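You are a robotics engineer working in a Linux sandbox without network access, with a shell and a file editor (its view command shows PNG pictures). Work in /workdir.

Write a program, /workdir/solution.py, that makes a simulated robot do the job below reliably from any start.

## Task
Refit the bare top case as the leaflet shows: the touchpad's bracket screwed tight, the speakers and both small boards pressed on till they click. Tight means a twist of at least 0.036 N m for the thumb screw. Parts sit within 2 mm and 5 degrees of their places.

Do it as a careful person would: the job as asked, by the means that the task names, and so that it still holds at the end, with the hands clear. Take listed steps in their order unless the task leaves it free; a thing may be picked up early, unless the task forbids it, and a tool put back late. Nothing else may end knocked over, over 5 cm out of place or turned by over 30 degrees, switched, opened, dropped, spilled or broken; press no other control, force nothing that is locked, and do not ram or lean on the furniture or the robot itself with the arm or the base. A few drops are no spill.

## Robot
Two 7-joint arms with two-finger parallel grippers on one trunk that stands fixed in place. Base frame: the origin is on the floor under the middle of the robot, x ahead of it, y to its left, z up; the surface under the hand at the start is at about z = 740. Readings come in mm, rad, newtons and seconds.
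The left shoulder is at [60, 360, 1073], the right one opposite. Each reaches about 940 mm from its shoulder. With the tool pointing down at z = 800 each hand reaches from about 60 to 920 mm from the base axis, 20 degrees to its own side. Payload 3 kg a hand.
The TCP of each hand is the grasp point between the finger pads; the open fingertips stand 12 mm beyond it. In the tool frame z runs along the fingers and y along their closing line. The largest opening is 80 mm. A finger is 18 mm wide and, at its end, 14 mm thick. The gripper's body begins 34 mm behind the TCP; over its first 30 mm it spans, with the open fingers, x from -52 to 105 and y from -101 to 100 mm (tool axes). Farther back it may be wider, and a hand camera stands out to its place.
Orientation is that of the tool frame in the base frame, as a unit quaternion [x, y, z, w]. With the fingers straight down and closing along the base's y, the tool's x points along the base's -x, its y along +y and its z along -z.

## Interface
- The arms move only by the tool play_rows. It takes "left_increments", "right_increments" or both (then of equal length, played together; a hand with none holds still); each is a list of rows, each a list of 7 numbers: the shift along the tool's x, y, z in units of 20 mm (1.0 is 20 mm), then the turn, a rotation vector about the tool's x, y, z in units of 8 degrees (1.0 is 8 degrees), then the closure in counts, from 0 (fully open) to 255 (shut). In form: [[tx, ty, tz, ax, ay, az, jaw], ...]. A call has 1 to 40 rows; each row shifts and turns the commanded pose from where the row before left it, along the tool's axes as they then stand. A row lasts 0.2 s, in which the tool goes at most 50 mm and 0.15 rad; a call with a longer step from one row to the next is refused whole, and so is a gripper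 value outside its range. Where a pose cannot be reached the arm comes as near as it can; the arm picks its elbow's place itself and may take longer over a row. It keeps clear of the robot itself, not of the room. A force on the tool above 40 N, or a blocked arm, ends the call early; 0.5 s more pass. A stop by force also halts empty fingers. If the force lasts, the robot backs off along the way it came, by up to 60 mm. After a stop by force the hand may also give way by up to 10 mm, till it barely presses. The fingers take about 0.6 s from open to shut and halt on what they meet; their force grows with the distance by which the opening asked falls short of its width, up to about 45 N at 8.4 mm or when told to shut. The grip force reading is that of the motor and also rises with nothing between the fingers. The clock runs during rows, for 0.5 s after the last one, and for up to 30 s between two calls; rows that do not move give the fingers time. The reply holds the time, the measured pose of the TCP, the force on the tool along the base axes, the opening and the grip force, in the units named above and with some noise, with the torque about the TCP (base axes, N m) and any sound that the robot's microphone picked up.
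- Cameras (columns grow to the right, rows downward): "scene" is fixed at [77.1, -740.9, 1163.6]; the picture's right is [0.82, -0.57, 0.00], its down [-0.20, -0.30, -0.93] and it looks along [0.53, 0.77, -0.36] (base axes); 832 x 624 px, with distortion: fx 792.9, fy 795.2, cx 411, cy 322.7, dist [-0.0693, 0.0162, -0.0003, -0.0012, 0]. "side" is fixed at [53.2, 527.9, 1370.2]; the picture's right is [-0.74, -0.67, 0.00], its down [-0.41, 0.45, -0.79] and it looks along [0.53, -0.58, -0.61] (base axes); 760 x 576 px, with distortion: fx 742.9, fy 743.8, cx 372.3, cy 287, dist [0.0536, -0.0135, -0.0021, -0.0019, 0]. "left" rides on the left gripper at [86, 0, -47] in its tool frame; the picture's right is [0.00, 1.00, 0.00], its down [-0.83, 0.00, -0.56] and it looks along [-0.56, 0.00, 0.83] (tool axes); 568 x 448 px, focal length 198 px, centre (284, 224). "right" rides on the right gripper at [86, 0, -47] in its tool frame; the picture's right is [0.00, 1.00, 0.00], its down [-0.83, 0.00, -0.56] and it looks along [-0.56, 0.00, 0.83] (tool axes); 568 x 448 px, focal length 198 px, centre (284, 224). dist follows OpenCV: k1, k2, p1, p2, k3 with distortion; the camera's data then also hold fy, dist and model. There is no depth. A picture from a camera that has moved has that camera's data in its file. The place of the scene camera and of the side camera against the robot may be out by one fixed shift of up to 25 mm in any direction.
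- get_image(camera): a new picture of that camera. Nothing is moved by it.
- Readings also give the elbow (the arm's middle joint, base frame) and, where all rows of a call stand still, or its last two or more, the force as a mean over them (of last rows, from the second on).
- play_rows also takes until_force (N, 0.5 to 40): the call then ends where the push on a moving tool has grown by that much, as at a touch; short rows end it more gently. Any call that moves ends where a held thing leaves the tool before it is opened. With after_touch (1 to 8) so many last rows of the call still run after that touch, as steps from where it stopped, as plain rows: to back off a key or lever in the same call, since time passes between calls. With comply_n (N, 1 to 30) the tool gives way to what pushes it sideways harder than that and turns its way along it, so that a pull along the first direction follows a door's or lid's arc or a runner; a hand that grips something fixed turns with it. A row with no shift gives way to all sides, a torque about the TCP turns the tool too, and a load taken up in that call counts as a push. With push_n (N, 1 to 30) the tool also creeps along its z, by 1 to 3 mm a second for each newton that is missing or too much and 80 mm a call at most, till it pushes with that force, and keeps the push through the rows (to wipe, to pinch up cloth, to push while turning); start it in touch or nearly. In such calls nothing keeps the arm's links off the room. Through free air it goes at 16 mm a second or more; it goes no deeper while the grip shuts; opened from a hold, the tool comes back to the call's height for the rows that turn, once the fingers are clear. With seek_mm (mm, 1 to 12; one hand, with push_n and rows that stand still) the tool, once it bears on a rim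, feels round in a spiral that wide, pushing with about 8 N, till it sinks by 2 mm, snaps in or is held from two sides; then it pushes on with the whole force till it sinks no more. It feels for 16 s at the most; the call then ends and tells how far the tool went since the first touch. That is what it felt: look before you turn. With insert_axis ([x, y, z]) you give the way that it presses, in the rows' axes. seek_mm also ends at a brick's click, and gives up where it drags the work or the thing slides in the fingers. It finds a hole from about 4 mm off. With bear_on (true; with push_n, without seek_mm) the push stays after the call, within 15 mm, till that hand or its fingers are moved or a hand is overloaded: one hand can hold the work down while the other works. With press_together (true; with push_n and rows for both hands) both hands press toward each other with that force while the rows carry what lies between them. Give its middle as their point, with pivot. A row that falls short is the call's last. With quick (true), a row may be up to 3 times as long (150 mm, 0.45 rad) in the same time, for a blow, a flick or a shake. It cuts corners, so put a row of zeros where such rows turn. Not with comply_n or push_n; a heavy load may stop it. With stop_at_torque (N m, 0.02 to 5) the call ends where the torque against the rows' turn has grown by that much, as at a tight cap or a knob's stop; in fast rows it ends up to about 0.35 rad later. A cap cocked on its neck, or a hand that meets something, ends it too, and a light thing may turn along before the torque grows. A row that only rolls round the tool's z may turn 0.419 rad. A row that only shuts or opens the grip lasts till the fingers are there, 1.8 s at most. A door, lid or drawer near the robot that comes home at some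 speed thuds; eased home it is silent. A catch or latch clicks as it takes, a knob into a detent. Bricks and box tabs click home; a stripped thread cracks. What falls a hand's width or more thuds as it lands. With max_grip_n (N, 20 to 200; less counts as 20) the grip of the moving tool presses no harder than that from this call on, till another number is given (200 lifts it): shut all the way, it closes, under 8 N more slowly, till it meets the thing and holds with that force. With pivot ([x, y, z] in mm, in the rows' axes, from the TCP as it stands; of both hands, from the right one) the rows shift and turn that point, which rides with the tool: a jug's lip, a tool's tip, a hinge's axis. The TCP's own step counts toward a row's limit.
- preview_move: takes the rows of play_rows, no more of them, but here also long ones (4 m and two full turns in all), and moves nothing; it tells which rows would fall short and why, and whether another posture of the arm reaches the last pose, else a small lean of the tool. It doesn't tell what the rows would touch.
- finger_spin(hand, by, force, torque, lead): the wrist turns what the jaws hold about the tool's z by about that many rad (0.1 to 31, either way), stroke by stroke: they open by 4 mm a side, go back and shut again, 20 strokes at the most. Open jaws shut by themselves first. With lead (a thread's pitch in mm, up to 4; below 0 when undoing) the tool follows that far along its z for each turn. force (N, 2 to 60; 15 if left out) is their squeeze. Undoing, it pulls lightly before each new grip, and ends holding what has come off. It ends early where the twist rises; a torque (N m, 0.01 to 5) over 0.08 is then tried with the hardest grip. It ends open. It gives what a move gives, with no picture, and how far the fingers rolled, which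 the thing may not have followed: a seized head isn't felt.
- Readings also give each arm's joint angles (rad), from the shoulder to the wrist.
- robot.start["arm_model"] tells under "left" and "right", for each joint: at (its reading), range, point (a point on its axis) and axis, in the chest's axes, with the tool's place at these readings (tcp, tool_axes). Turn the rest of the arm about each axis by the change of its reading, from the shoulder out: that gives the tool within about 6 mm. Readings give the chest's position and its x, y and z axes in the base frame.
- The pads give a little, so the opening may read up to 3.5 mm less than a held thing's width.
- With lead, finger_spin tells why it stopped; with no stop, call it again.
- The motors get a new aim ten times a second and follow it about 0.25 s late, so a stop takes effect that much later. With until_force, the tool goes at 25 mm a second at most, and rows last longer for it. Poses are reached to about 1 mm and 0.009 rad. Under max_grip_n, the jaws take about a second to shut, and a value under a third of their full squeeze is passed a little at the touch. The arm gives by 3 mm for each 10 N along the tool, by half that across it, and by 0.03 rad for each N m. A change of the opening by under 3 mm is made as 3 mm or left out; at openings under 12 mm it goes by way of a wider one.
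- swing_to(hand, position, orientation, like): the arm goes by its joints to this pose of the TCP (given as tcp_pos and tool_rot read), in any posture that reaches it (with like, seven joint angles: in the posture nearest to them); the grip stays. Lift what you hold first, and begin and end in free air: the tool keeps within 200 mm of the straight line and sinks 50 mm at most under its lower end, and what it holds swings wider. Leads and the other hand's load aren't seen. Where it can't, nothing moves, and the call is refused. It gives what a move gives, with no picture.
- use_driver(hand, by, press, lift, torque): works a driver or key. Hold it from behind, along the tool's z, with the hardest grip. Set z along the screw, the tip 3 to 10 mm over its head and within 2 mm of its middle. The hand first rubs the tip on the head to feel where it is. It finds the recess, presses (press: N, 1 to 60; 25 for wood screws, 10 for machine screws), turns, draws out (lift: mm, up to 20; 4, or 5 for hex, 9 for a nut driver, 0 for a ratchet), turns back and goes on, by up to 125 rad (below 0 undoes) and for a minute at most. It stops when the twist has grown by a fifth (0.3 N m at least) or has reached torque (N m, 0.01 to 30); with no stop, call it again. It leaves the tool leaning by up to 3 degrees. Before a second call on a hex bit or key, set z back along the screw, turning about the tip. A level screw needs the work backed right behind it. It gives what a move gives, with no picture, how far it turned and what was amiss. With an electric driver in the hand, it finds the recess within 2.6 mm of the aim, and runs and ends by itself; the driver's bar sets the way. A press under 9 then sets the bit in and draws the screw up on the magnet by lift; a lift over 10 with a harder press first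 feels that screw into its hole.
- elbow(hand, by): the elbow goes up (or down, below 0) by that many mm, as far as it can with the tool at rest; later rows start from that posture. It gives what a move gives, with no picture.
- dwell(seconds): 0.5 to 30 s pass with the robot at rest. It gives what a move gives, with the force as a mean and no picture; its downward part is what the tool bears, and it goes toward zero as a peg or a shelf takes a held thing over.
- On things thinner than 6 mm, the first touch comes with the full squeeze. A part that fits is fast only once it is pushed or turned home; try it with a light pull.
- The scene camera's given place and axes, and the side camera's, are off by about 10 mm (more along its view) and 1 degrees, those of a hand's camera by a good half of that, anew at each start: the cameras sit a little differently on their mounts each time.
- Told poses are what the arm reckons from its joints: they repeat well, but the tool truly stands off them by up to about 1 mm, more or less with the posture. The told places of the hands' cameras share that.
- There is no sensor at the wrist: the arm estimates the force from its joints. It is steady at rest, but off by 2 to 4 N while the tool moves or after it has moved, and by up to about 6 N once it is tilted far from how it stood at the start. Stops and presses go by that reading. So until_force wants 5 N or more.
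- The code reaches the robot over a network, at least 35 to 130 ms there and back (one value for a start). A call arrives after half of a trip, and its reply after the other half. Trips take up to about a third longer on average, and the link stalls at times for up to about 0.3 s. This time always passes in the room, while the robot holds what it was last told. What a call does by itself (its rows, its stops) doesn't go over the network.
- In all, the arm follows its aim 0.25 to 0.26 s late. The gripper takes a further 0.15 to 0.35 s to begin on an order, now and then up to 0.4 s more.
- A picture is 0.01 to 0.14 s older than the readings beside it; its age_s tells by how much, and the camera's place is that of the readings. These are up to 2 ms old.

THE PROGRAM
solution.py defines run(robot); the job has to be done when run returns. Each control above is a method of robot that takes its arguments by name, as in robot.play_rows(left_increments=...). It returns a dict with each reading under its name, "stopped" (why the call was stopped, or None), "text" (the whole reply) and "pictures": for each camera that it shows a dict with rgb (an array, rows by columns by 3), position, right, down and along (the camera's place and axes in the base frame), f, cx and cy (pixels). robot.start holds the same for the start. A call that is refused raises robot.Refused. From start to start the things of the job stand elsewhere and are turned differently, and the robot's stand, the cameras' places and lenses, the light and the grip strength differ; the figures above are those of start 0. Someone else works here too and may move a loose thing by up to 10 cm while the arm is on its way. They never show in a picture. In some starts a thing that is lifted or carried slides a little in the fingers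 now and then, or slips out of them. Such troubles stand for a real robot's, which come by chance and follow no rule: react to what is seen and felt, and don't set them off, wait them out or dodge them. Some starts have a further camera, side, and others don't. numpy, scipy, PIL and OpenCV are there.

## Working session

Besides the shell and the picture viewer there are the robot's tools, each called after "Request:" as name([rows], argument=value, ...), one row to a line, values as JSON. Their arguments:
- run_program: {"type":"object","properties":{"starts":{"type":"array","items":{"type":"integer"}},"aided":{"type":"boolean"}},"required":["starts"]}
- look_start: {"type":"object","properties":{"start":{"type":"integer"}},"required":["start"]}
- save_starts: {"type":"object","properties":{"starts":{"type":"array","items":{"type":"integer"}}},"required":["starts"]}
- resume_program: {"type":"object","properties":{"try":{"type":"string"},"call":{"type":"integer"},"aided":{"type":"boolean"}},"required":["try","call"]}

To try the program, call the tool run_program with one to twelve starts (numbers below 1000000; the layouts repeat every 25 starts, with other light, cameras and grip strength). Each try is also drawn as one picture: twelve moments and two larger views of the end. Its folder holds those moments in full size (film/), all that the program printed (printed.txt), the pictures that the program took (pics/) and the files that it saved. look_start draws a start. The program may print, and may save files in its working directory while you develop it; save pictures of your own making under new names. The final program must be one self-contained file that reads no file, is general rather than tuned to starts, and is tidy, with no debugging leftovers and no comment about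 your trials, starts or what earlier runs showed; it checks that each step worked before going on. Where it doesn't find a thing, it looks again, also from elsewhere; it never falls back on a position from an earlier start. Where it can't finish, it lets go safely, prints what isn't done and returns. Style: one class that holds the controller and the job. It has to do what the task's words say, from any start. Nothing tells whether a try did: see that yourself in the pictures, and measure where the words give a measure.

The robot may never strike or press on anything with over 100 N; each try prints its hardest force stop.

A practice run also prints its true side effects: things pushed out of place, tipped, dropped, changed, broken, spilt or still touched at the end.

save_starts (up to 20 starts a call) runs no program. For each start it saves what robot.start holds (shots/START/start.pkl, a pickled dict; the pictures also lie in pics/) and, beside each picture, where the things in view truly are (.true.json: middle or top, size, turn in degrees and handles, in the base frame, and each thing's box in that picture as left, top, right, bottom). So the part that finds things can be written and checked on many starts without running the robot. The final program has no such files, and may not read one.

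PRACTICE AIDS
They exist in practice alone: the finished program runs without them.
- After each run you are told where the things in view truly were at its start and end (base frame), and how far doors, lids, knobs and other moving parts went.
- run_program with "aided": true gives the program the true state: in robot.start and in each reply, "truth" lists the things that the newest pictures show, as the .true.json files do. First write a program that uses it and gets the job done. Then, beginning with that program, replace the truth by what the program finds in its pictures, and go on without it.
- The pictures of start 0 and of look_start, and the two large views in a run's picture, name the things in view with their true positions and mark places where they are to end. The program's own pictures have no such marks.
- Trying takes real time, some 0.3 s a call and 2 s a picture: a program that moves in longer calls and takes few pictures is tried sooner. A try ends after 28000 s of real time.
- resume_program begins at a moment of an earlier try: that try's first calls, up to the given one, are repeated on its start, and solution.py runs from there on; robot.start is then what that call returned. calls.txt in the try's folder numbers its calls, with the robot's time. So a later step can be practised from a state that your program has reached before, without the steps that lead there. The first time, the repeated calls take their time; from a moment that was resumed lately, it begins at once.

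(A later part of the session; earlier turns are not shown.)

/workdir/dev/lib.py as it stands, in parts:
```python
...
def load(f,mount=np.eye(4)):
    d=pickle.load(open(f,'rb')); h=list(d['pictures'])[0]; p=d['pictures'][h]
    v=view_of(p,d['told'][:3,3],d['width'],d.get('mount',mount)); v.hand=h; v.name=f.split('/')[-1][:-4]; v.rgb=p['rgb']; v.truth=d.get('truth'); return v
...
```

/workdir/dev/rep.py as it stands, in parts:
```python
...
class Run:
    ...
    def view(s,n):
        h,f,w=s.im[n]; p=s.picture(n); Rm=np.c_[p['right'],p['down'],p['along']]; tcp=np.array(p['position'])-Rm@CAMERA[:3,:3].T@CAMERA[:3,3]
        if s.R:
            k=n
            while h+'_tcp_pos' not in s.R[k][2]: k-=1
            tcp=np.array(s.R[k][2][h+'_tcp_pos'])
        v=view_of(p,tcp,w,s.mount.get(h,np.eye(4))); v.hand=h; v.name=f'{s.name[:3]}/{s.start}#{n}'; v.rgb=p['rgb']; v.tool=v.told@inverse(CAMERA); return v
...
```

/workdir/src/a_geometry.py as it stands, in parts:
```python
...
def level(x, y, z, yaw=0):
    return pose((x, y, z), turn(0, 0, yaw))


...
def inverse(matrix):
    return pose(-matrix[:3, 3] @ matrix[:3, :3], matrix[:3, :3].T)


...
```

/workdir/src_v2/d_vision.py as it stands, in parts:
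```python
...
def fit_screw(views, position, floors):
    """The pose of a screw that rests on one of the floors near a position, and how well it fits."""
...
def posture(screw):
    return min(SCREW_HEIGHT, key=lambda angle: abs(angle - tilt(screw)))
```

```bash
cd /workdir; cat src/d_vision.py; cat dev/t31.py
```

```text
# ---------------------------------------------------------------- vision
# A view holds a picture, its lens, the camera's pose and the pixels that the hand leaves free.

def view_of(picture, position, opening, mount):
    """The view of a hand camera's picture, taken with the TCP at a position."""
    left, _, right = np.linalg.svd(np.c_[picture["right"], picture["down"], picture["along"]])
    rotation = left @ right
    view = Record(image=np.asarray(picture["rgb"], np.float32), focal=picture["f"], opening=opening,
                  centre=np.array([picture["cx"], picture["cy"]]) - 0.5,
                  told=pose(position + rotation @ CAMERA[:3, :3].T @ CAMERA[:3, 3], rotation))
    return mounted(view, mount)


def mounted(view, mount):
    """Give a view the pose of a camera that is off its drawn place by mount."""
    free = np.ones(view.image.shape[:2], np.uint8)
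    for corners in hand_outlines(view.opening):
        pixels = project(view, moved(inverse(CAMERA @ mount), corners))
        cv2.fillConvexPoly(free, cv2.convexHull(pixels.round().astype(np.int32)), 0)
    view.camera, view.free = view.told @ mount, free > 0
    return view


def project(view, points):
    """Pixels of points given in the camera's frame."""
    return view.centre + view.focal * points[..., :2] / np.maximum(points[..., 2:], 1)


def sample(image, pixels):
    flat = pixels.astype(np.float32).reshape(pixels.shape[0], -1, 2)
    values = cv2.remap(image, flat, None, cv2.INTER_LINEAR, borderMode=cv2.BORDER_REPLICATE)
    return values.reshape(pixels.shape[:-1] + image.shape[2:])


def in_sight(view, pixels):
    """Which pixels lie in the picture and show nothing of the hand."""
    inside = ((pixels > 5) & (pixels < np.array(view.free.shape[::-1]) - 6)).all(-1)
    index = np.where(inside[..., None], pixels, 0).round().astype(int)
    return inside & view.free[index[..., 1], index[..., 0]]


def visible(view, form, to_camera, blockers=()):
    """Edge points of a shape that a view shows: places, pixels and normals in the picture."""
    points, directions = contour(form, inverse(to_camera)[:3, 3])
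    seen = moved(to_camera, points)
    pixels = project(view, seen)
    along = project(view, moved(to_camera, points + 0.1 * directions)) - pixels
    length = np.linalg.norm(along, axis=1)
    keep = in_sight(view, pixels) & (seen[:, 2] > 25) & (length > 0.02 * view.focal / np.abs(seen[:, 2]))
    for thing in blockers:
        to_thing = inverse(thing.pose) @ view.camera
        keep[keep] = ~hidden(thing.form.solids, to_thing[:3, 3], moved(to_thing, seen[keep]))
    along = along[keep] / length[keep, None]
    return points[keep], pixels[keep], along[:, ::-1] * (1, -1)


def trace(view, pixels, normals, reach):
    """The most likely edge along each normal: its offset in pixels and its contrast."""
    step = max(0.25, reach / 10)
    steps = np.arange(-reach - 4 * step, reach + 4.01 * step, step)
    across = pixels[:, None] + steps[:, None] * normals[:, None]
    along = (normals[:, ::-1] * (1, -1))[:, None]
    profile = sum(sample(view.image, across + k * along) for k in (-0.8, 0, 0.8)) / 3
    slope = np.linalg.norm(profile[:, 4:] - profile[:, :-4], axis=2) / math.sqrt(3)
    slope = cv2.GaussianBlur(slope, (5, 1), 1.2)
    middle, steps = slope[:, 2:-2], steps[4:-4]
    peak = (middle >= slope[:, 1:-3]) & (middle >= slope[:, 3:-1])
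    merit = peak * middle ** (0.5 if reach <= 2 else 1) * np.exp(-0.7 * (steps / reach) ** 2)
    best, row = merit.argmax(1), np.arange(len(slope))
    before, at, after = slope[row, best], slope[row, best + 2], slope[row, best + 4]
    refinement = np.clip((before - after) / np.minimum(before - 2 * at + after, -1e-3), -1, 1)
    return steps[best] + step * refinement, at * (merit[row, best] > 0)


def adjust(sightings, to_cameras, start, spread, reaches, blockers=()):
    """Fit parameters so that the edges of shapes meet those in the views.

    sightings are pairs of a shape and a view; to_cameras turns the parameters into the pose of each
    shape in its camera, and spread is how far each parameter may be from zero. Gives the parameters
    and the share of the edges that the pictures bear out.
    """
    values, support, count = np.array(start, float), 0.0, 0
    for reach in reaches:
        matches, trusts, support, count = [], [], 0.0, 0
        for index, ((form, view), to_camera) in enumerate(zip(sightings, to_cameras(values))):
            points, pixels, normals = visible(view, form, to_camera, blockers)
            if len(points):
                offset, contrast = trace(view, pixels, normals, reach)
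                matches.append((index, view, points, normals, (pixels * normals).sum(1) + offset))
                trusts.append(np.clip((contrast - 2) / 5, 0, 1))
                support += (trusts[-1] * np.exp(-(offset / 0.9) ** 2)).sum()
                count += len(points)
        if count < 12:
            return values, 0.0

        def errors(trial):
            poses = to_cameras(trial)
            return np.concatenate([(project(view, moved(poses[i], points)) * normals).sum(1) - found
                                   for i, view, points, normals, found in matches])

        trust, error = np.concatenate(trusts) / max(1, reach / 2) ** 2, errors(values)
        slopes = np.stack([(errors(values + step) - error) / 0.01 for step in 0.01 * np.eye(len(values))], 1)
        change, stiffness = np.zeros(len(values)), 1 / np.square(spread)
        for width in (reach / 2, reach / 3, reach / 4, reach / 4):
            weight = trust / (1 + ((error + slopes @ change) / width) ** 2)
            change = -np.linalg.solve(slopes.T @ (slopes * weight[:, None]) + np.diag(stiffness),
                                      slopes.T @ (weight * error) + stiffness * values)
        values += change
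    return values, support / count


def fit(form, guess, views, spread, reaches=(5, 3, 2, 1.5, 1.5), blockers=()):
    """The pose near a guess at which a shape fits the views, and how well it does."""
    cameras = [inverse(view.camera) @ guess for view in views]

    def to_cameras(values):
        change = nudge(values)
        return [camera @ change for camera in cameras]

    values, support = adjust([(form, view) for view in views], to_cameras, np.zeros(6), spread, reaches, blockers)
    return guess @ nudge(values), support


def grid(area, step):
    """Points (x, y) that cover an area (x from, x to, y from, y to)."""
    xs, ys = np.arange(area[0], area[1], step), np.arange(area[2], area[3], step)
    return np.stack(np.meshgrid(xs, ys, indexing="ij"), -1).astype(float)


def plan_view(view, points, height):
    """A view laid out on a grid at some height: colours, and where the view shows them."""
    seen = moved(inverse(view.camera), np.dstack([points, np.broadcast_to(height, points.shape[:2])]))
    pixels = project(view, seen)
    return sample(view.image, pixels), in_sight(view, pixels) & (seen[..., 2] > 25)


def edge_field(views, points, height):
    """Edges of the views' plan as complex numbers whose angle is twice the edge's direction."""
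    total, weights = 0, 1e-3
    for view in views:
        colours, shown = plan_view(view, points, height)
        dx, dy = (cv2.Sobel(colours, -1, *order, scale=1 / 8) for order in ((0, 1), (1, 0)))
        doubled = ((dx + 1j * dy) ** 2).mean(2)
        offset = np.linalg.norm(points - view.camera[:2, 3], axis=2)
        above = view.camera[2, 3] - height
        weight = shown * (100 * above / (offset ** 2 + above ** 2)) ** 2
        total = total + weight * doubled / (np.abs(doubled) + 30)
        weights = weights + weight
    return total / weights


def search(form, heights, views, area, yaws, step, count):
    """The best level poses of a shape in an area; heights are (of its frame, of its main edges)."""
    base, plane = heights
    points, directions = contour(form, np.array([0, 0, 1e4]))
    keep = (np.abs(points[:, 2] - plane) < 3.1) & (np.abs(directions[:, 2]) < 0.5)
    places = (points[keep, 0] + 1j * points[keep, 1]) / step
    doubled = -(directions[keep, 0] + 1j * directions[keep, 1]) ** 2
    margin = math.ceil(np.abs(places).max()) + 2
    points = grid(np.array(area) + margin * step * np.array([-1, 1, -1, 1]), step)
    size = [fft.next_fast_len(n) for n in points.shape[:2]]
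    blur = np.exp(-12 * (fft.fftfreq(size[0])[:, None] ** 2 + fft.fftfreq(size[1]) ** 2))
    spectrum = (fft.fft2(edge_field(views, points, base + plane), size) * blur).astype(np.complex64)
    points = points[margin:-margin, margin:-margin]
    best, best_yaw = np.zeros(points.shape[:2], np.float32), np.zeros(points.shape[:2])
    groups = [group for group in (doubled.real > 0, doubled.real <= 0) if group.any()]
    for yaw in yaws:
        spin, score = np.exp(1j * math.radians(yaw)), 1
        for group in groups:
            template, turned = np.zeros(size, np.complex64), places[group] * spin
            np.add.at(template, (turned.real.round().astype(int), turned.imag.round().astype(int)), doubled[group] * spin ** 2)
            match = fft.ifft2(spectrum * fft.fft2(template).conj()).real[margin:, margin:] / group.sum()
            score = score * np.maximum(match[:best.shape[0], :best.shape[1]], 0) ** (0.25 + group.mean() / 2)
        best_yaw[score > best] = yaw
        best = np.maximum(best, score)
    return [level(*points[i, j], base, best_yaw[i, j]) for i, j in peaks(best, round(6 / step), count)]


def peaks(score, radius, count):
    """Indices of the highest local maxima of a map."""
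    score = score.astype(np.float32)
    tops = np.argwhere((score >= cv2.dilate(score, np.ones((2 * radius + 1,) * 2))) & (score > 0))
    return tops[np.argsort(-score[tops[:, 0], tops[:, 1]])[:count]]


def calibrate(views, case):
    """Find a camera's mount from its views of the case, taken from far to near with open jaws."""
    values, spread = np.zeros(12), np.array([8, 8, 8, 1, 1, 1, 20, 20, 1.5, 0.05, 0.05, 2])
    seen = []

    def to_cameras(trial):
        cases = [inverse(view.told @ nudge(trial[:6])) @ case @ nudge(trial[6:]) for view in views]
        return cases + [inverse(CAMERA @ nudge(trial[:6]))] * len(views)

    def misfit(trial):
        gaps = [six_of(inverse(found) @ expected) * (1, 1, 1, 2, 2, 2) * support ** 2
                for (found, support), expected in zip(seen, to_cameras(trial))]
        return np.concatenate(gaps + [trial / spread])

    for view in views:
        mounted(view, nudge(values[:6]))
        guesses = [case @ nudge(values[6:])]
        for lift in (0,) if seen else (-8, 0, 8):
            yaws = heading(guesses[0]) + np.arange(-2, 3)
            guesses += search(CASE, (guesses[0][2, 3] + lift, 0.5), [view], around(guesses[0], 30), yaws, 2, 1)
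        found, support = best_of(fit(CASE, guess, [view], (5, 5, 5, 1, 1, 1), (5, 4, 3, 2, 1.5)) for guess in guesses)
        seen.append((inverse(view.camera) @ found, support))
        values = least_squares(misfit, values, loss="soft_l1").x
    sightings = [(CASE, mounted(view, nudge(values[:6]))) for view in views]
    values, _ = adjust(sightings, to_cameras, values, spread, (3, 2))
    sightings += [(pads(view.opening), Record(**{**vars(view), "free": np.ones_like(view.free)})) for view in views]
    values, support = adjust(sightings, to_cameras, values, spread, (4, 3, 2, 1.5, 1.5))
    return nudge(values[:6]), case @ nudge(values[6:]), support


def best_of(fits):
    return max(fits, key=lambda found: found[1], default=(None, 0))


def nearest_views(views, position, count=3):
    """The views that show a point best."""
    def distance(view):
        seen = moved(inverse(view.camera), position)
        return np.linalg.norm(seen) + 1000 * (seen[2] < 25 or not in_sight(view, project(view, seen)))
    return sorted(views, key=distance)[:count]


def fit_part(kind, guess, views, blockers=()):
    """Fit a part either way round; it lies level unless it fits clearly better aslant."""
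    views = nearest_views(views, guess[:3, 3])
    aslant, support = best_of(fit(kind.form, guess @ level(0, 0, 0, yaw), views, (3, 3, 3, 4, 4, 4), (6, 4, 3, 2, 1.5, 1.5), blockers)
                              for yaw in ((0,) if kind.symmetric else (0, 180)))
    flat = fit(kind.form, level(*aslant[:3, 3], heading(aslant)), views, (2, 2, 2, 0.1, 0.1, 2), (3, 2, 1.5, 1.5), blockers)
    return flat if flat[1] > support - 0.07 else (aslant, support)


def find_part(kind, views, area, floor, others):
    """The pose and support of what looks most like a part in an area and is none of some other things."""
    yaws = np.arange(-90, 90 if kind.symmetric else 270, 230 / kind.form.edges[:, 1].max())
    fits = []
    for lift in (-3, 0.5, 4, 8):
        guesses = search(kind.form, (floor + lift, kind.plane), views, area, yaws, 1.5, 40)
        guesses = [guess for guess in guesses if all(apart(guess, other.pose) > 16 for other in others if other.form is not SCREW)]
        fits += [fit_part(kind, guess, views) for guess in guesses[:8]]
    return best_of(fits)


def dark_spots(views, points):
    """How much each point looks like the middle of a dark thing of a screw head's size."""
    total, weights = 0, 0.2
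    for view in views:
        light = np.log(cv2.GaussianBlur(view.image.max(2), (0, 0), 0.7) + 12)
        seen = moved(inverse(view.camera), points).astype(np.float32)
        distance = np.linalg.norm(seen, axis=-1, keepdims=True)
        across = np.cross(seen, np.float32([0, 1, 0]))
        across /= np.linalg.norm(across, axis=-1, keepdims=True)
        upward = np.cross(seen / distance, across)
        core, ring = (np.stack([project(view, seen + radius * (math.cos(angle) * across + math.sin(angle) * upward))
                                for angle in np.arange(count) * 2 * np.pi / count], -2) for radius, count in ((2.5, 5), (9, 10)))
        darkness = np.sort(sample(light, ring))[..., 1:4].mean(-1) - sample(light, core).mean(-1)
        weight = in_sight(view, core).all(-1) * (seen[..., 2] > 25) * np.minimum(220 / distance[..., 0], 1.3) ** 2
        total, weights = total + weight * np.clip(darkness, -0.2, 0.8), weights + weight
    return total / weights


def edge_picture(view):
    """A view's edges as vectors of up to unit length whose angle is twice that of the edge's normal."""
    dx, dy = (cv2.Sobel(view.image, -1, *order, scale=1 / 8) for order in ((1, 0), (0, 1)))
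    doubled = ((dx + 1j * dy) ** 2).mean(2)
    doubled /= np.abs(doubled) + 12 * np.sqrt(np.abs(doubled)) + 1e-6
    return np.dstack([doubled.real, doubled.imag]).astype(np.float32)


def fit_screw(views, position, floors):
    """The pose of a screw that rests on one of the floors near a position, and how well it fits."""
    shifts, edges = cloud(np.arange(-6, 6.1, 0.6), np.arange(-6, 6.1, 0.6), (-0.4, 0.4)), list(map(edge_picture, views))

    def best_shift(guess):
        total, count = np.zeros(len(shifts)), 1
        for view, edge in zip(views, edges):
            to_camera = inverse(view.camera)
            _, pixels, normals = visible(view, SCREW, to_camera @ guess)
            if len(pixels):
                slide = project(view, moved(to_camera, guess[:3, 3] + shifts)) - project(view, moved(to_camera, guess[:3, 3]))
                doubled = np.c_[normals[:, 0] ** 2 - normals[:, 1] ** 2, 2 * normals.prod(1)]
                total, count = total + (sample(edge, pixels + slide[:, None]) * doubled).sum((1, 2)), count + len(pixels)
        return shifted(guess, shifts[total.argmax()]), total.max() / count

    fits = []
    for ground in np.unique(surface(floors, position[:2] + shifts[:, :2]).round()):
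        for angle, height in SCREW_HEIGHT.items():
            guess, score = best_of(best_shift(level(*position[:2], ground + height, yaw) @ tipped(angle))
                                   for yaw in (range(0, 360, 12) if angle % 180 else [0]))
            found, support = fit(SCREW, guess, views, screw_spread(guess), [1.5] * 3)
            rests = abs(surface(floors, found[:2, 3]) - ground) < 1.5
            fits.append((found, score + support / 2 - 0.15 * (not rests)))
    return best_of(fits)


def screw_spread(screw):
    """How far a screw may be off its pose: it turns only about the vertical."""
    return np.r_[1, 1, 1, 0.1 + 3 * np.abs(screw[2, :3]) * (1, 1, 0)]


def posture(screw):
    return min(SCREW_HEIGHT, key=lambda angle: abs(angle - tilt(screw)))


from rep import *
D=pickle.load(open('ds0.pkl','rb'))+pickle.load(open('ds1.pkl','rb')); S=[]; seen=set()
for o in D:
    if o['truth'] is not None and o['score']<.35: continue
    lab=o['truth'] is not None or o['score']>.52
    if min(np.hypot(*(np.array(o['found'][:2])-h)) for h in HOLES)<8 and o['bracket']: continue
    key=(o['run'],round(o['found'][0]/6),round(o['found'][1]/6),round(o['score']*25))
    if key in seen or (lab and o['score']>.74) or (not lab and o['score']<.2): continue
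    seen.add(key); o['label']=lab; S.append(o)
S.sort(key=lambda o:o['run']); S=S[int(sys.argv[1])::2]; print(len(S),sum(o['label'] for o in S),flush=True)
def edge_picture(view):
    dx, dy = (cv2.Sobel(cv2.GaussianBlur(view.image,(0,0),BL) if BL else view.image, -1, *order, scale=1 / 8) for order in ((1, 0), (0, 1)))
    doubled = ((dx + 1j * dy) ** 2).mean(2)
    doubled /= np.abs(doubled) + K * np.sqrt(np.abs(doubled)) + 1e-6
    return np.dstack([doubled.real, doubled.imag]).astype(np.float32)
R=None
for o in S:
    if R is None or R.name!=o['run']: R=Run(o['run'])
    V=[R.view(n) for n in o['views']]; C=R.case[V[0].hand]; o['res']={}
    fl=[Record(pose=C,form=GROUND)]+([Record(pose=C@level(WINDOW_X,0,2.9),form=BRACKET.form)] if o['bracket'] else [])
    base=[v.image for v in V]
    for name,(gam,K,BL) in dict(a=(1,12,0),b=(1,4,0),c=(.5,12,0),d=(.5,4,0),e=(.3,6,0)).items():
        for v,b in zip(V,base): v.image=(((b+8)/128)**gam*128/gam).astype(np.float32)
        f,s=fit_screw(V,np.array(o['pos']),fl); sup=fit(SCREW,f,V,[.01]*6,[1.5])[1]
        o['res'][name]=(s,sup,(inverse(C)@f)[:3,3],posture(f))
pickle.dump(S,open(f'ex{sys.argv[1]}.pkl','wb'))
```

```bash
cd /workdir/dev; cat ex0.txt ex1.txt; cat > t32.py <<'E'
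import pickle,numpy as np
from rep import *
S=pickle.load(open('ex0.pkl','rb'))+pickle.load(open('ex1.pkl','rb'))
for n in 'abcde':
    pos=np.sort([o['res'][n][0] for o in S if o['label']]); neg=np.sort([o['res'][n][0] for o in S if not o['label']])[::-1]
    print(n,'pos',pos[:12].round(2),'neg',neg[:8].round(2))
    pos=np.sort([o['res'][n][1] for o in S if o['label']]); neg=np.sort([o['res'][n][1] for o in S if not o['label']])[::-1]
    print(' sup pos',pos[:12].round(2),'neg',neg[:8].round(2))
for o in sorted([o for o in S if o['label']],key=lambda o:o['res']['a'][0])[:14]:
    print(o['run'],o['views'],o['truth'] is not None,[ (round(o['res'][n][0],2),o['res'][n][3]) for n in 'abcde'],np.round(o['found'],0))
print()
for o in sorted([o for o in S if not o['label']],key=lambda o:-o['res']['d'][0])[:8]:
    print(o['run'],o['views'],[ (round(o['res'][n][0],2),o['res'][n][3]) for n in 'abcde'],np.round(o['found'],0))
E
python t32.py
```

```text
124 29
124 22
a pos [0.39 0.43 0.49 0.53 0.55 0.55 0.55 0.57 0.57 0.58 0.59 0.61] neg [0.4  0.39 0.39 0.39 0.39 0.37 0.37 0.36]
 sup pos [0.43 0.47 0.51 0.53 0.53 0.54 0.54 0.56 0.57 0.58 0.58 0.58] neg [0.47 0.42 0.42 0.41 0.41 0.4  0.39 0.39]
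b pos [0.39 0.43 0.49 0.53 0.55 0.55 0.55 0.57 0.57 0.58 0.59 0.61] neg [0.4  0.39 0.39 0.39 0.39 0.37 0.37 0.36]
 sup pos [0.43 0.47 0.51 0.53 0.53 0.54 0.54 0.56 0.57 0.58 0.58 0.58] neg [0.47 0.42 0.42 0.41 0.41 0.4  0.39 0.39]
c pos [0.49 0.55 0.58 0.6  0.63 0.63 0.63 0.64 0.64 0.64 0.65 0.66] neg [0.43 0.42 0.41 0.41 0.4  0.39 0.39 0.39]
 sup pos [0.51 0.51 0.52 0.54 0.54 0.55 0.55 0.57 0.58 0.58 0.6  0.6 ] neg [0.47 0.46 0.46 0.45 0.44 0.43 0.43 0.43]
d pos [0.49 0.55 0.58 0.6  0.63 0.63 0.63 0.64 0.64 0.64 0.65 0.66] neg [0.43 0.42 0.41 0.41 0.4  0.39 0.39 0.39]
 sup pos [0.51 0.51 0.52 0.54 0.54 0.55 0.55 0.57 0.58 0.58 0.6  0.6 ] neg [0.47 0.46 0.46 0.45 0.44 0.43 0.43 0.43]
e pos [0.52 0.59 0.6  0.63 0.64 0.65 0.66 0.66 0.66 0.67 0.67 0.67] neg [0.44 0.44 0.41 0.41 0.41 0.41 0.41 0.41]
 sup pos [0.48 0.51 0.52 0.53 0.54 0.54 0.55 0.57 0.57 0.58 0.59 0.59] neg [0.48 0.48 0.47 0.46 0.46 0.45 0.45 0.45]
018_start136 [104, 106, 108] True [(np.float64(0.39), 180), (np.float64(0.39), 180), (np.float64(0.49), 180), (np.float64(0.49), 180), (np.float64(0.52), 180)] [   2. -114.    4.  -28.  180.]
018_start136 [74, 76, 78] True [(np.float64(0.43), 180), (np.float64(0.43), 180), (np.float64(0.55), 180), (np.float64(0.55), 180), (np.float64(0.59), 180)] [   2. -114.    4.  -27.  180.]
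016_start108 [815, 817, 819] True [(np.float64(0.49), 0), (np.float64(0.49), 0), (np.float64(0.6), 0), (np.float64(0.6), 0), (np.float64(0.63), 0)] [ -5. 114.   8.  -0.   0.]
016_start101 [44, 46, 48] True [(np.float64(0.53), 90), (np.float64(0.53), 90), (np.float64(0.58), 90), (np.float64(0.58), 90), (np.float64(0.6), 90)] [-64.  34.   1.  94.  90.]
016_start108 [50, 52, 54] True [(np.float64(0.55), 90), (np.float64(0.55), 90), (np.float64(0.64), 90), (np.float64(0.64), 90), (np.float64(0.67), 90)] [ -60. -403.   -8.  -92.   90.]
016_start108 [32, 34, 36] True [(np.float64(0.55), 0), (np.float64(0.55), 0), (np.float64(0.64), 0), (np.float64(0.64), 0), (np.float64(0.67), 0)] [ -5. 113.   8.  -0.   0.]
016_start108 [405, 407, 409] True [(np.float64(0.55), 0), (np.float64(0.55), 0), (np.float64(0.63), 0), (np.float64(0.63), 0), (np.float64(0.66), 0)] [ -5. 114.   8.  -0.   0.]
016_start110 [273, 275, 277] False [(np.float64(0.57), 90), (np.float64(0.57), 90), (np.float64(0.64), 90), (np.float64(0.64), 90), (np.float64(0.66), 90)] [-210. -216.   -8.   94.   90.]
016_start108 [332, 334, 336] True [(np.float64(0.57), 0), (np.float64(0.57), 0), (np.float64(0.67), 0), (np.float64(0.67), 0), (np.float64(0.7), 0)] [ -5. 114.   8.  -0.   0.]
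016_start108 [528, 530, 532] True [(np.float64(0.58), 90), (np.float64(0.58), 90), (np.float64(0.63), 90), (np.float64(0.63), 90), (np.float64(0.65), 90)] [ -59. -402.   -8.  -93.   90.]
016_start108 [925, 927, 929] False [(np.float64(0.59), 90), (np.float64(0.59), 90), (np.float64(0.63), 90), (np.float64(0.63), 90), (np.float64(0.64), 90)] [-174.  -31.    0.  -93.   90.]
016_start115 [32, 34, 36] True [(np.float64(0.61), 0), (np.float64(0.61), 0), (np.float64(0.69), 0), (np.float64(0.69), 0), (np.float64(0.71), 0)] [ -75. -341.    4.   -0.    0.]
016_start108 [842, 844, 846] True [(np.float64(0.62), 90), (np.float64(0.62), 90), (np.float64(0.69), 90), (np.float64(0.69), 90), (np.float64(0.72), 90)] [ -59. -402.   -8.  -92.   90.]
016_start124 [171, 173, 175] False [(np.float64(0.62), 0), (np.float64(0.62), 0), (np.float64(0.66), 0), (np.float64(0.66), 0), (np.float64(0.67), 0)] [-151.   90.    3.   -0.    0.]

016_start110 [304, 306, 308] [(np.float64(0.39), 46), (np.float64(0.39), 46), (np.float64(0.43), 90), (np.float64(0.43), 90), (np.float64(0.44), 90)] [-79. 148.   1.  24.  46.]
016_start116 [264, 266, 268] [(np.float64(0.37), 90), (np.float64(0.37), 90), (np.float64(0.42), 90), (np.float64(0.42), 90), (np.float64(0.44), 90)] [ -97. -128.    0.  180.   90.]
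018_start136 [1414, 1416, 1418] [(np.float64(0.4), 46), (np.float64(0.4), 46), (np.float64(0.41), 46), (np.float64(0.41), 46), (np.float64(0.41), 46)] [ 77. 147.   1. 156.  46.]
016_start115 [50, 52, 54] [(np.float64(0.39), 46), (np.float64(0.39), 46), (np.float64(0.41), 46), (np.float64(0.41), 46), (np.float64(0.41), 46)] [-33. -36.   1.  -0.  46.]
018_start136 [1029, 1031, 1033] [(np.float64(0.37), 46), (np.float64(0.37), 46), (np.float64(0.4), 46), (np.float64(0.4), 46), (np.float64(0.41), 46)] [  74. -148.    2. -144.   46.]
016_start108 [344, 346, 348] [(np.float64(0.34), 90), (np.float64(0.34), 90), (np.float64(0.39), 90), (np.float64(0.39), 90), (np.float64(0.41), 90)] [-57. 212.   0. -93.  90.]
018_start136 [1041, 1043, 1045] [(np.float64(0.36), 90), (np.float64(0.36), 90), (np.float64(0.39), 90), (np.float64(0.39), 90), (np.float64(0.41), 90)] [ -57.   14.    9. -180.   90.]
016_start108 [559, 561, 563] [(np.float64(0.39), 46), (np.float64(0.39), 46), (np.float64(0.39), 46), (np.float64(0.39), 46), (np.float64(0.39), 46)] [-79. 148.   1.  24.  46.]
```

```bash
cd /workdir/dev; cat rep.py | head -60; cat ik.py; cat > t33.py <<'E'
import pickle,sys,glob,numpy as np
np.set_printoptions(suppress=True,precision=2,linewidth=200)
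def load(p):
    f=open(p,'rb'); out=[]
    while True:
        try: out.append(pickle.load(f))
        except EOFError: return out
for d in sorted(glob.glob('/workdir/runs/018_*')):
    p=glob.glob(d+'/**/rec.pkl',recursive=True)
    if not p: continue
    R=[r for _,_,r in load(p[0]) if 'left_joint angles' in r]
    print(d[-12:],len(R))
    for h in ('left','right'):
        J=np.array([r[h+'_joint angles'] for r in R]); E=np.array([r[h+'_elbow'] for r in R])
        print('  ',h,'min',J.min(0),'max',J.max(0),'elbow z',E[:,2].min(),'end',J[-1])
E
python t33.py
```

```text
"""replay a recorded run; hook(n, job) is called before call n"""
from lib import *
import re
def record(run):
    out=[]
    if not os.path.exists(f'/workdir/runs/{run}/rec.pkl'): return out
    f=open(f'/workdir/runs/{run}/rec.pkl','rb')
    while True:
        try: out.append(pickle.load(f))
        except Exception: break
    return out
def toldof(r,h): return pose(r[h+'_tcp_pos'],Rotation.from_quat(r[h+'_tool_rot']).as_matrix())
class Run:
    def __init__(s,run):
        s.R=record(run); s.name=run; s.start=int(run.split('start')[1]); s.mount={}; s.case=None; s.dir=d=f'/workdir/runs/{run}/'
        pngs=sorted([f for f in os.listdir(d+'pics') if f.endswith('.png') and not f.startswith('000_')],key=lambda f:int(f.split('_')[0])); s.im={}; w={'l':80,'r':80}
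        s.lines=open(d+'log.txt').read().split('\n')
        for l in s.lines:
            if m:=re.search(r'#(\d+) ([lr]) .* w ([\d.]+) F',l): w[m[2]]=float(m[3])
            if m:=re.search(r'#(\d+) image (\w+)',l): f=pngs[len(s.im)]; assert m[2] in f; s.im[int(m[1])]=(m[2],d+'pics/'+f,w[m[2][0]])
        fn=d+'cal.pkl'
        if os.path.exists(fn): s.mount,s.case=pickle.load(open(fn,'rb'))
        else:
            mount={}; C=[]
            for h in SIDE:
                m,c,sup=calibrate([s.view(i) for i in s.im if i>2 and s.im[i][0]==h][:5],casec(s.start)); mount[h]=m; C.append(c)
            s.mount,s.case=mount,dict(zip(SIDE,C)); pickle.dump((s.mount,s.case),open(fn,'wb'))
    def picture(s,n):
        h,f,w=s.im[n]; p=dict(s.R[n][2]['pictures'][h]) if s.R else json.load(open(f[:-3]+'json')); p['rgb']=cv2.imread(f)[...,::-1].copy(); return p
    def view(s,n):
        h,f,w=s.im[n]; p=s.picture(n); Rm=np.c_[p['right'],p['down'],p['along']]; tcp=np.array(p['position'])-Rm@CAMERA[:3,:3].T@CAMERA[:3,3]
        if s.R:
            k=n
            while h+'_tcp_pos' not in s.R[k][2]: k-=1
            tcp=np.array(s.R[k][2][h+'_tcp_pos'])
        v=view_of(p,tcp,w,s.mount.get(h,np.eye(4))); v.hand=h; v.name=f'{s.name[:3]}/{s.start}#{n}'; v.rgb=p['rgb']; v.tool=v.told@inverse(CAMERA); return v
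    def truth(s,n,name='thumb screw'):
        t=s.R and s.R[n][2].get('truth') or []; t=t['things'] if isinstance(t,dict) else t
        return [x for x in t if x['name']==name]
def crop(v,P,r=16,s=300,txt=''):
    q=moved(inverse(v.camera),P); u=project(v,q); k=r*v.focal/q[2]
    M=np.array([[-s/(2*k),0,s/2+u[0]*s/(2*k)],[0,-s/(2*k),s/2+u[1]*s/(2*k)]])
    im=cv2.warpAffine(v.rgb[...,::-1].copy(),M,(s,s),flags=cv2.INTER_CUBIC); im=(255*(im/255.)**0.7).astype(np.uint8); cv2.putText(im,txt or v.name,(3,14),0,0.5,(0,0,255),1); v.M=M; return im
def draw(im,v,form,T,col=(0,255,255)):
    P,u,n=visible(v,form,inverse(v.camera)@T)
    for q in u@v.M[:,:2].T+v.M[:,2]: cv2.circle(im,(int(round(q[0])),int(round(q[1]))),1,col,-1)
    return im
from lib import *
st=pickle.load(open('/workdir/shots/0/start.pkl','rb')); AM=st['arm_model']
DOWN=np.diag([-1.,1,-1])
def tool(yaw,lean=0): return turn(0,0,yaw)@turn(0,lean,0)@DOWN
def fk(h,q):
    m=AM[h]; T=np.eye(4); pts=[]
    for j,a in zip([dict(at=a,point=p,axis=x) for a,p,x in zip(m['at'],m['point'],m['axis'])],q):
        R=turn(*np.degrees(a-j['at'])*np.array(j['axis'])); p=np.array(j['point']); pts.append(moved(T,p)); T=T@pose(p-R@p,R)
    return pose((0,0,1073))@T@pose(m['tcp'],np.array(m['tool_axes']).T),np.array(pts)+(0,0,1073)
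def ik(h,T,q0):
    lo,hi=np.array(AM[h]['range']).T; mid=(lo+hi)/2
    r=least_squares(lambda q:np.r_[six_of(inverse(T)@fk(h,q)[0])*(1,1,1,3,3,3),.3*((q-mid)/(hi-lo)*2)**2,.3*(q-q0)],np.clip(q0,lo+.01,hi-.01),bounds=(lo,hi),max_nfev=40)
    return r.x,np.abs(r.fun[:6]).max()
if __name__=='__main__':
  h='right'; q0=np.array(st['right_joint angles'])
  for P in ((420,0,860),(550,0,860)):
   for yaw,roll in [(y,r) for y in (-90,-135,-45) for r in (0,90,45)]:
    q=q0; A=fk(h,q0)[0]; worst=0
    B=pose(P,tool(yaw,90)@turn(0,0,-roll)); d=six_of(inverse(A)@B)
    for u in np.linspace(0,1,15):
        T=pose(A[:3,3]+u*(B[:3,3]-A[:3,3]),A[:3,:3]@turn(*(u*d[3:]))); q,e=ik(h,T,q); worst=max(worst,e)
    print(P,yaw,roll,B[:3,0].round(1),q,round(worst,1),fk(h,q)[1][[3,4,6]].round().tolist())
```

```bash
cd /workdir; ls runs | tail -30; ls runs/018_start136 | head -20
```

```text
015_start6
015_start7
015_start9
016_start100
016_start101
016_start104
016_start108
016_start110
016_start112
016_start115
016_start116
016_start118
016_start119
016_start122
016_start124
017_start144
017_start147
018_start127
018_start128
018_start130
018_start131
018_start132
018_start134
018_start136
018_start138
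018_start139
018_start142
018_start146
018_start172
019_start136
cal.pkl
calls.txt
film
film.png
log.txt
pics
printed.txt
solution.py
```

```bash
cd /workdir/dev; cat > t34.py <<'E'
from rep import *
S=pickle.load(open('ex0.pkl','rb'))+pickle.load(open('ex1.pkl','rb'))
S=sorted([o for o in S if o['label']],key=lambda o:o['res']['e'][0])[:14]+sorted([o for o in S if not o['label']],key=lambda o:-o['res']['e'][0])[:30]
S.sort(key=lambda o:o['run']); S=S[int(sys.argv[1])::2]
def edge_picture(view):
    dx, dy = (cv2.Sobel(view.image, -1, *order, scale=1 / 8) for order in ((1, 0), (0, 1)))
    doubled = ((dx + 1j * dy) ** 2).mean(2)
    doubled /= np.abs(doubled) + K * np.sqrt(np.abs(doubled)) + 1e-6
    return np.dstack([doubled.real, doubled.imag]).astype(np.float32)
fit_screw.__globals__['edge_picture']=edge_picture
R=None
for o in S:
    if R is None or R.name!=o['run']: R=Run(o['run'])
    V=[R.view(n) for n in o['views']]; C=R.case[V[0].hand]; o['res']={}
    fl=[Record(pose=C,form=GROUND)]+([Record(pose=C@level(WINDOW_X,0,2.9),form=BRACKET.form)] if o['bracket'] else [])
    base=[v.image for v in V]
    for name,(gain,off,K) in dict(a=(128,12,12),b=(128,12,5),c=(80,12,12),d=(80,12,5),e=(128,30,8)).items():
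        for v,b in zip(V,base): v.image=(gain*np.log(b+off)).astype(np.float32)
        f,s=fit_screw(V,np.array(o['pos']),fl); sup=fit(SCREW,f,V,[.01]*6,[1.5])[1]
        o['res'][name]=(s,sup,(inverse(C)@f)[:3,3],posture(f))
pickle.dump(S,open(f'ey{sys.argv[1]}.pkl','wb'))
E
time (for i in 0 1; do OMP_NUM_THREADS=1 python t34.py $i & done; wait); sed 's/ex\([01]\)/ey\1/g; s/round(o\[.res.\]\[n\]\[0\],2)/float(round(o["res"][n][0],2))/g' t32.py > t35.py; python t35.py | head -18
```

```text
a pos [0.55 0.61 0.62 0.66 0.66 0.66 0.67 0.68 0.68 0.68 0.69 0.69] neg [0.46 0.45 0.44 0.43 0.42 0.42 0.42 0.42]
 sup pos [0.5  0.52 0.53 0.54 0.55 0.59 0.59 0.6  0.6  0.6  0.62 0.62] neg [0.51 0.51 0.5  0.49 0.48 0.47 0.46 0.46]
b pos [0.62 0.67 0.69 0.73 0.74 0.75 0.75 0.75 0.75 0.76 0.76 0.76] neg [0.5  0.5  0.48 0.48 0.48 0.48 0.47 0.47]
 sup pos [0.5  0.52 0.53 0.54 0.55 0.59 0.59 0.6  0.6  0.6  0.62 0.62] neg [0.51 0.51 0.5  0.49 0.48 0.46 0.46 0.46]
c pos [0.5  0.55 0.56 0.59 0.59 0.61 0.62 0.62 0.62 0.62 0.63 0.63] neg [0.4  0.39 0.38 0.38 0.38 0.37 0.36 0.36]
 sup pos [0.49 0.51 0.52 0.52 0.54 0.58 0.58 0.59 0.59 0.59 0.59 0.6 ] neg [0.43 0.43 0.42 0.42 0.41 0.41 0.41 0.41]
d pos [0.57 0.63 0.64 0.69 0.69 0.69 0.69 0.7  0.71 0.71 0.72 0.73] neg [0.45 0.44 0.44 0.43 0.42 0.42 0.42 0.41]
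 sup pos [0.49 0.51 0.52 0.52 0.54 0.58 0.58 0.58 0.59 0.59 0.59 0.59] neg [0.44 0.43 0.42 0.42 0.41 0.41 0.41 0.41]
e pos [0.55 0.61 0.62 0.66 0.67 0.67 0.68 0.68 0.69 0.69 0.69 0.71] neg [0.46 0.45 0.43 0.42 0.42 0.42 0.42 0.41]
 sup pos [0.51 0.53 0.54 0.54 0.55 0.59 0.61 0.61 0.61 0.61 0.61 0.61] neg [0.46 0.46 0.44 0.44 0.44 0.43 0.43 0.43]
018_start136 [104, 106, 108] True [(0.55, 180), (0.62, 180), (0.5, 180), (0.57, 180), (0.55, 180)] [   2. -114.    4.  -28.  180.]
016_start101 [44, 46, 48] True [(0.61, 90), (0.67, 90), (0.55, 90), (0.63, 90), (0.62, 90)] [-64.  34.   1.  94.  90.]
018_start136 [74, 76, 78] True [(0.62, 180), (0.69, 180), (0.56, 180), (0.64, 180), (0.61, 180)] [   2. -114.    4.  -27.  180.]
016_start108 [50, 52, 54] True [(0.66, 90), (0.75, 90), (0.62, 90), (0.69, 90), (0.67, 90)] [ -60. -403.   -8.  -92.   90.]
016_start108 [925, 927, 929] False [(0.66, 90), (0.75, 90), (0.59, 90), (0.69, 90), (0.68, 90)] [-174.  -31.    0.  -93.   90.]
016_start108 [815, 817, 819] True [(0.66, 0), (0.75, 0), (0.59, 0), (0.69, 0), (0.66, 0)] [ -5. 114.   8.  -0.   0.]
016_start124 [396, 398, 400] False [(0.67, 90), (0.73, 90), (0.62, 90), (0.69, 90), (0.68, 90)] [-85. -61.   5. -36.  90.]
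016_start108 [528, 530, 532] True [(0.68, 90), (0.76, 90), (0.61, 90), (0.71, 90), (0.69, 90)] [ -59. -402.   -8.  -93.   90.]
real	0m41.240s
user	1m16.454s
sys	0m0.462s
```

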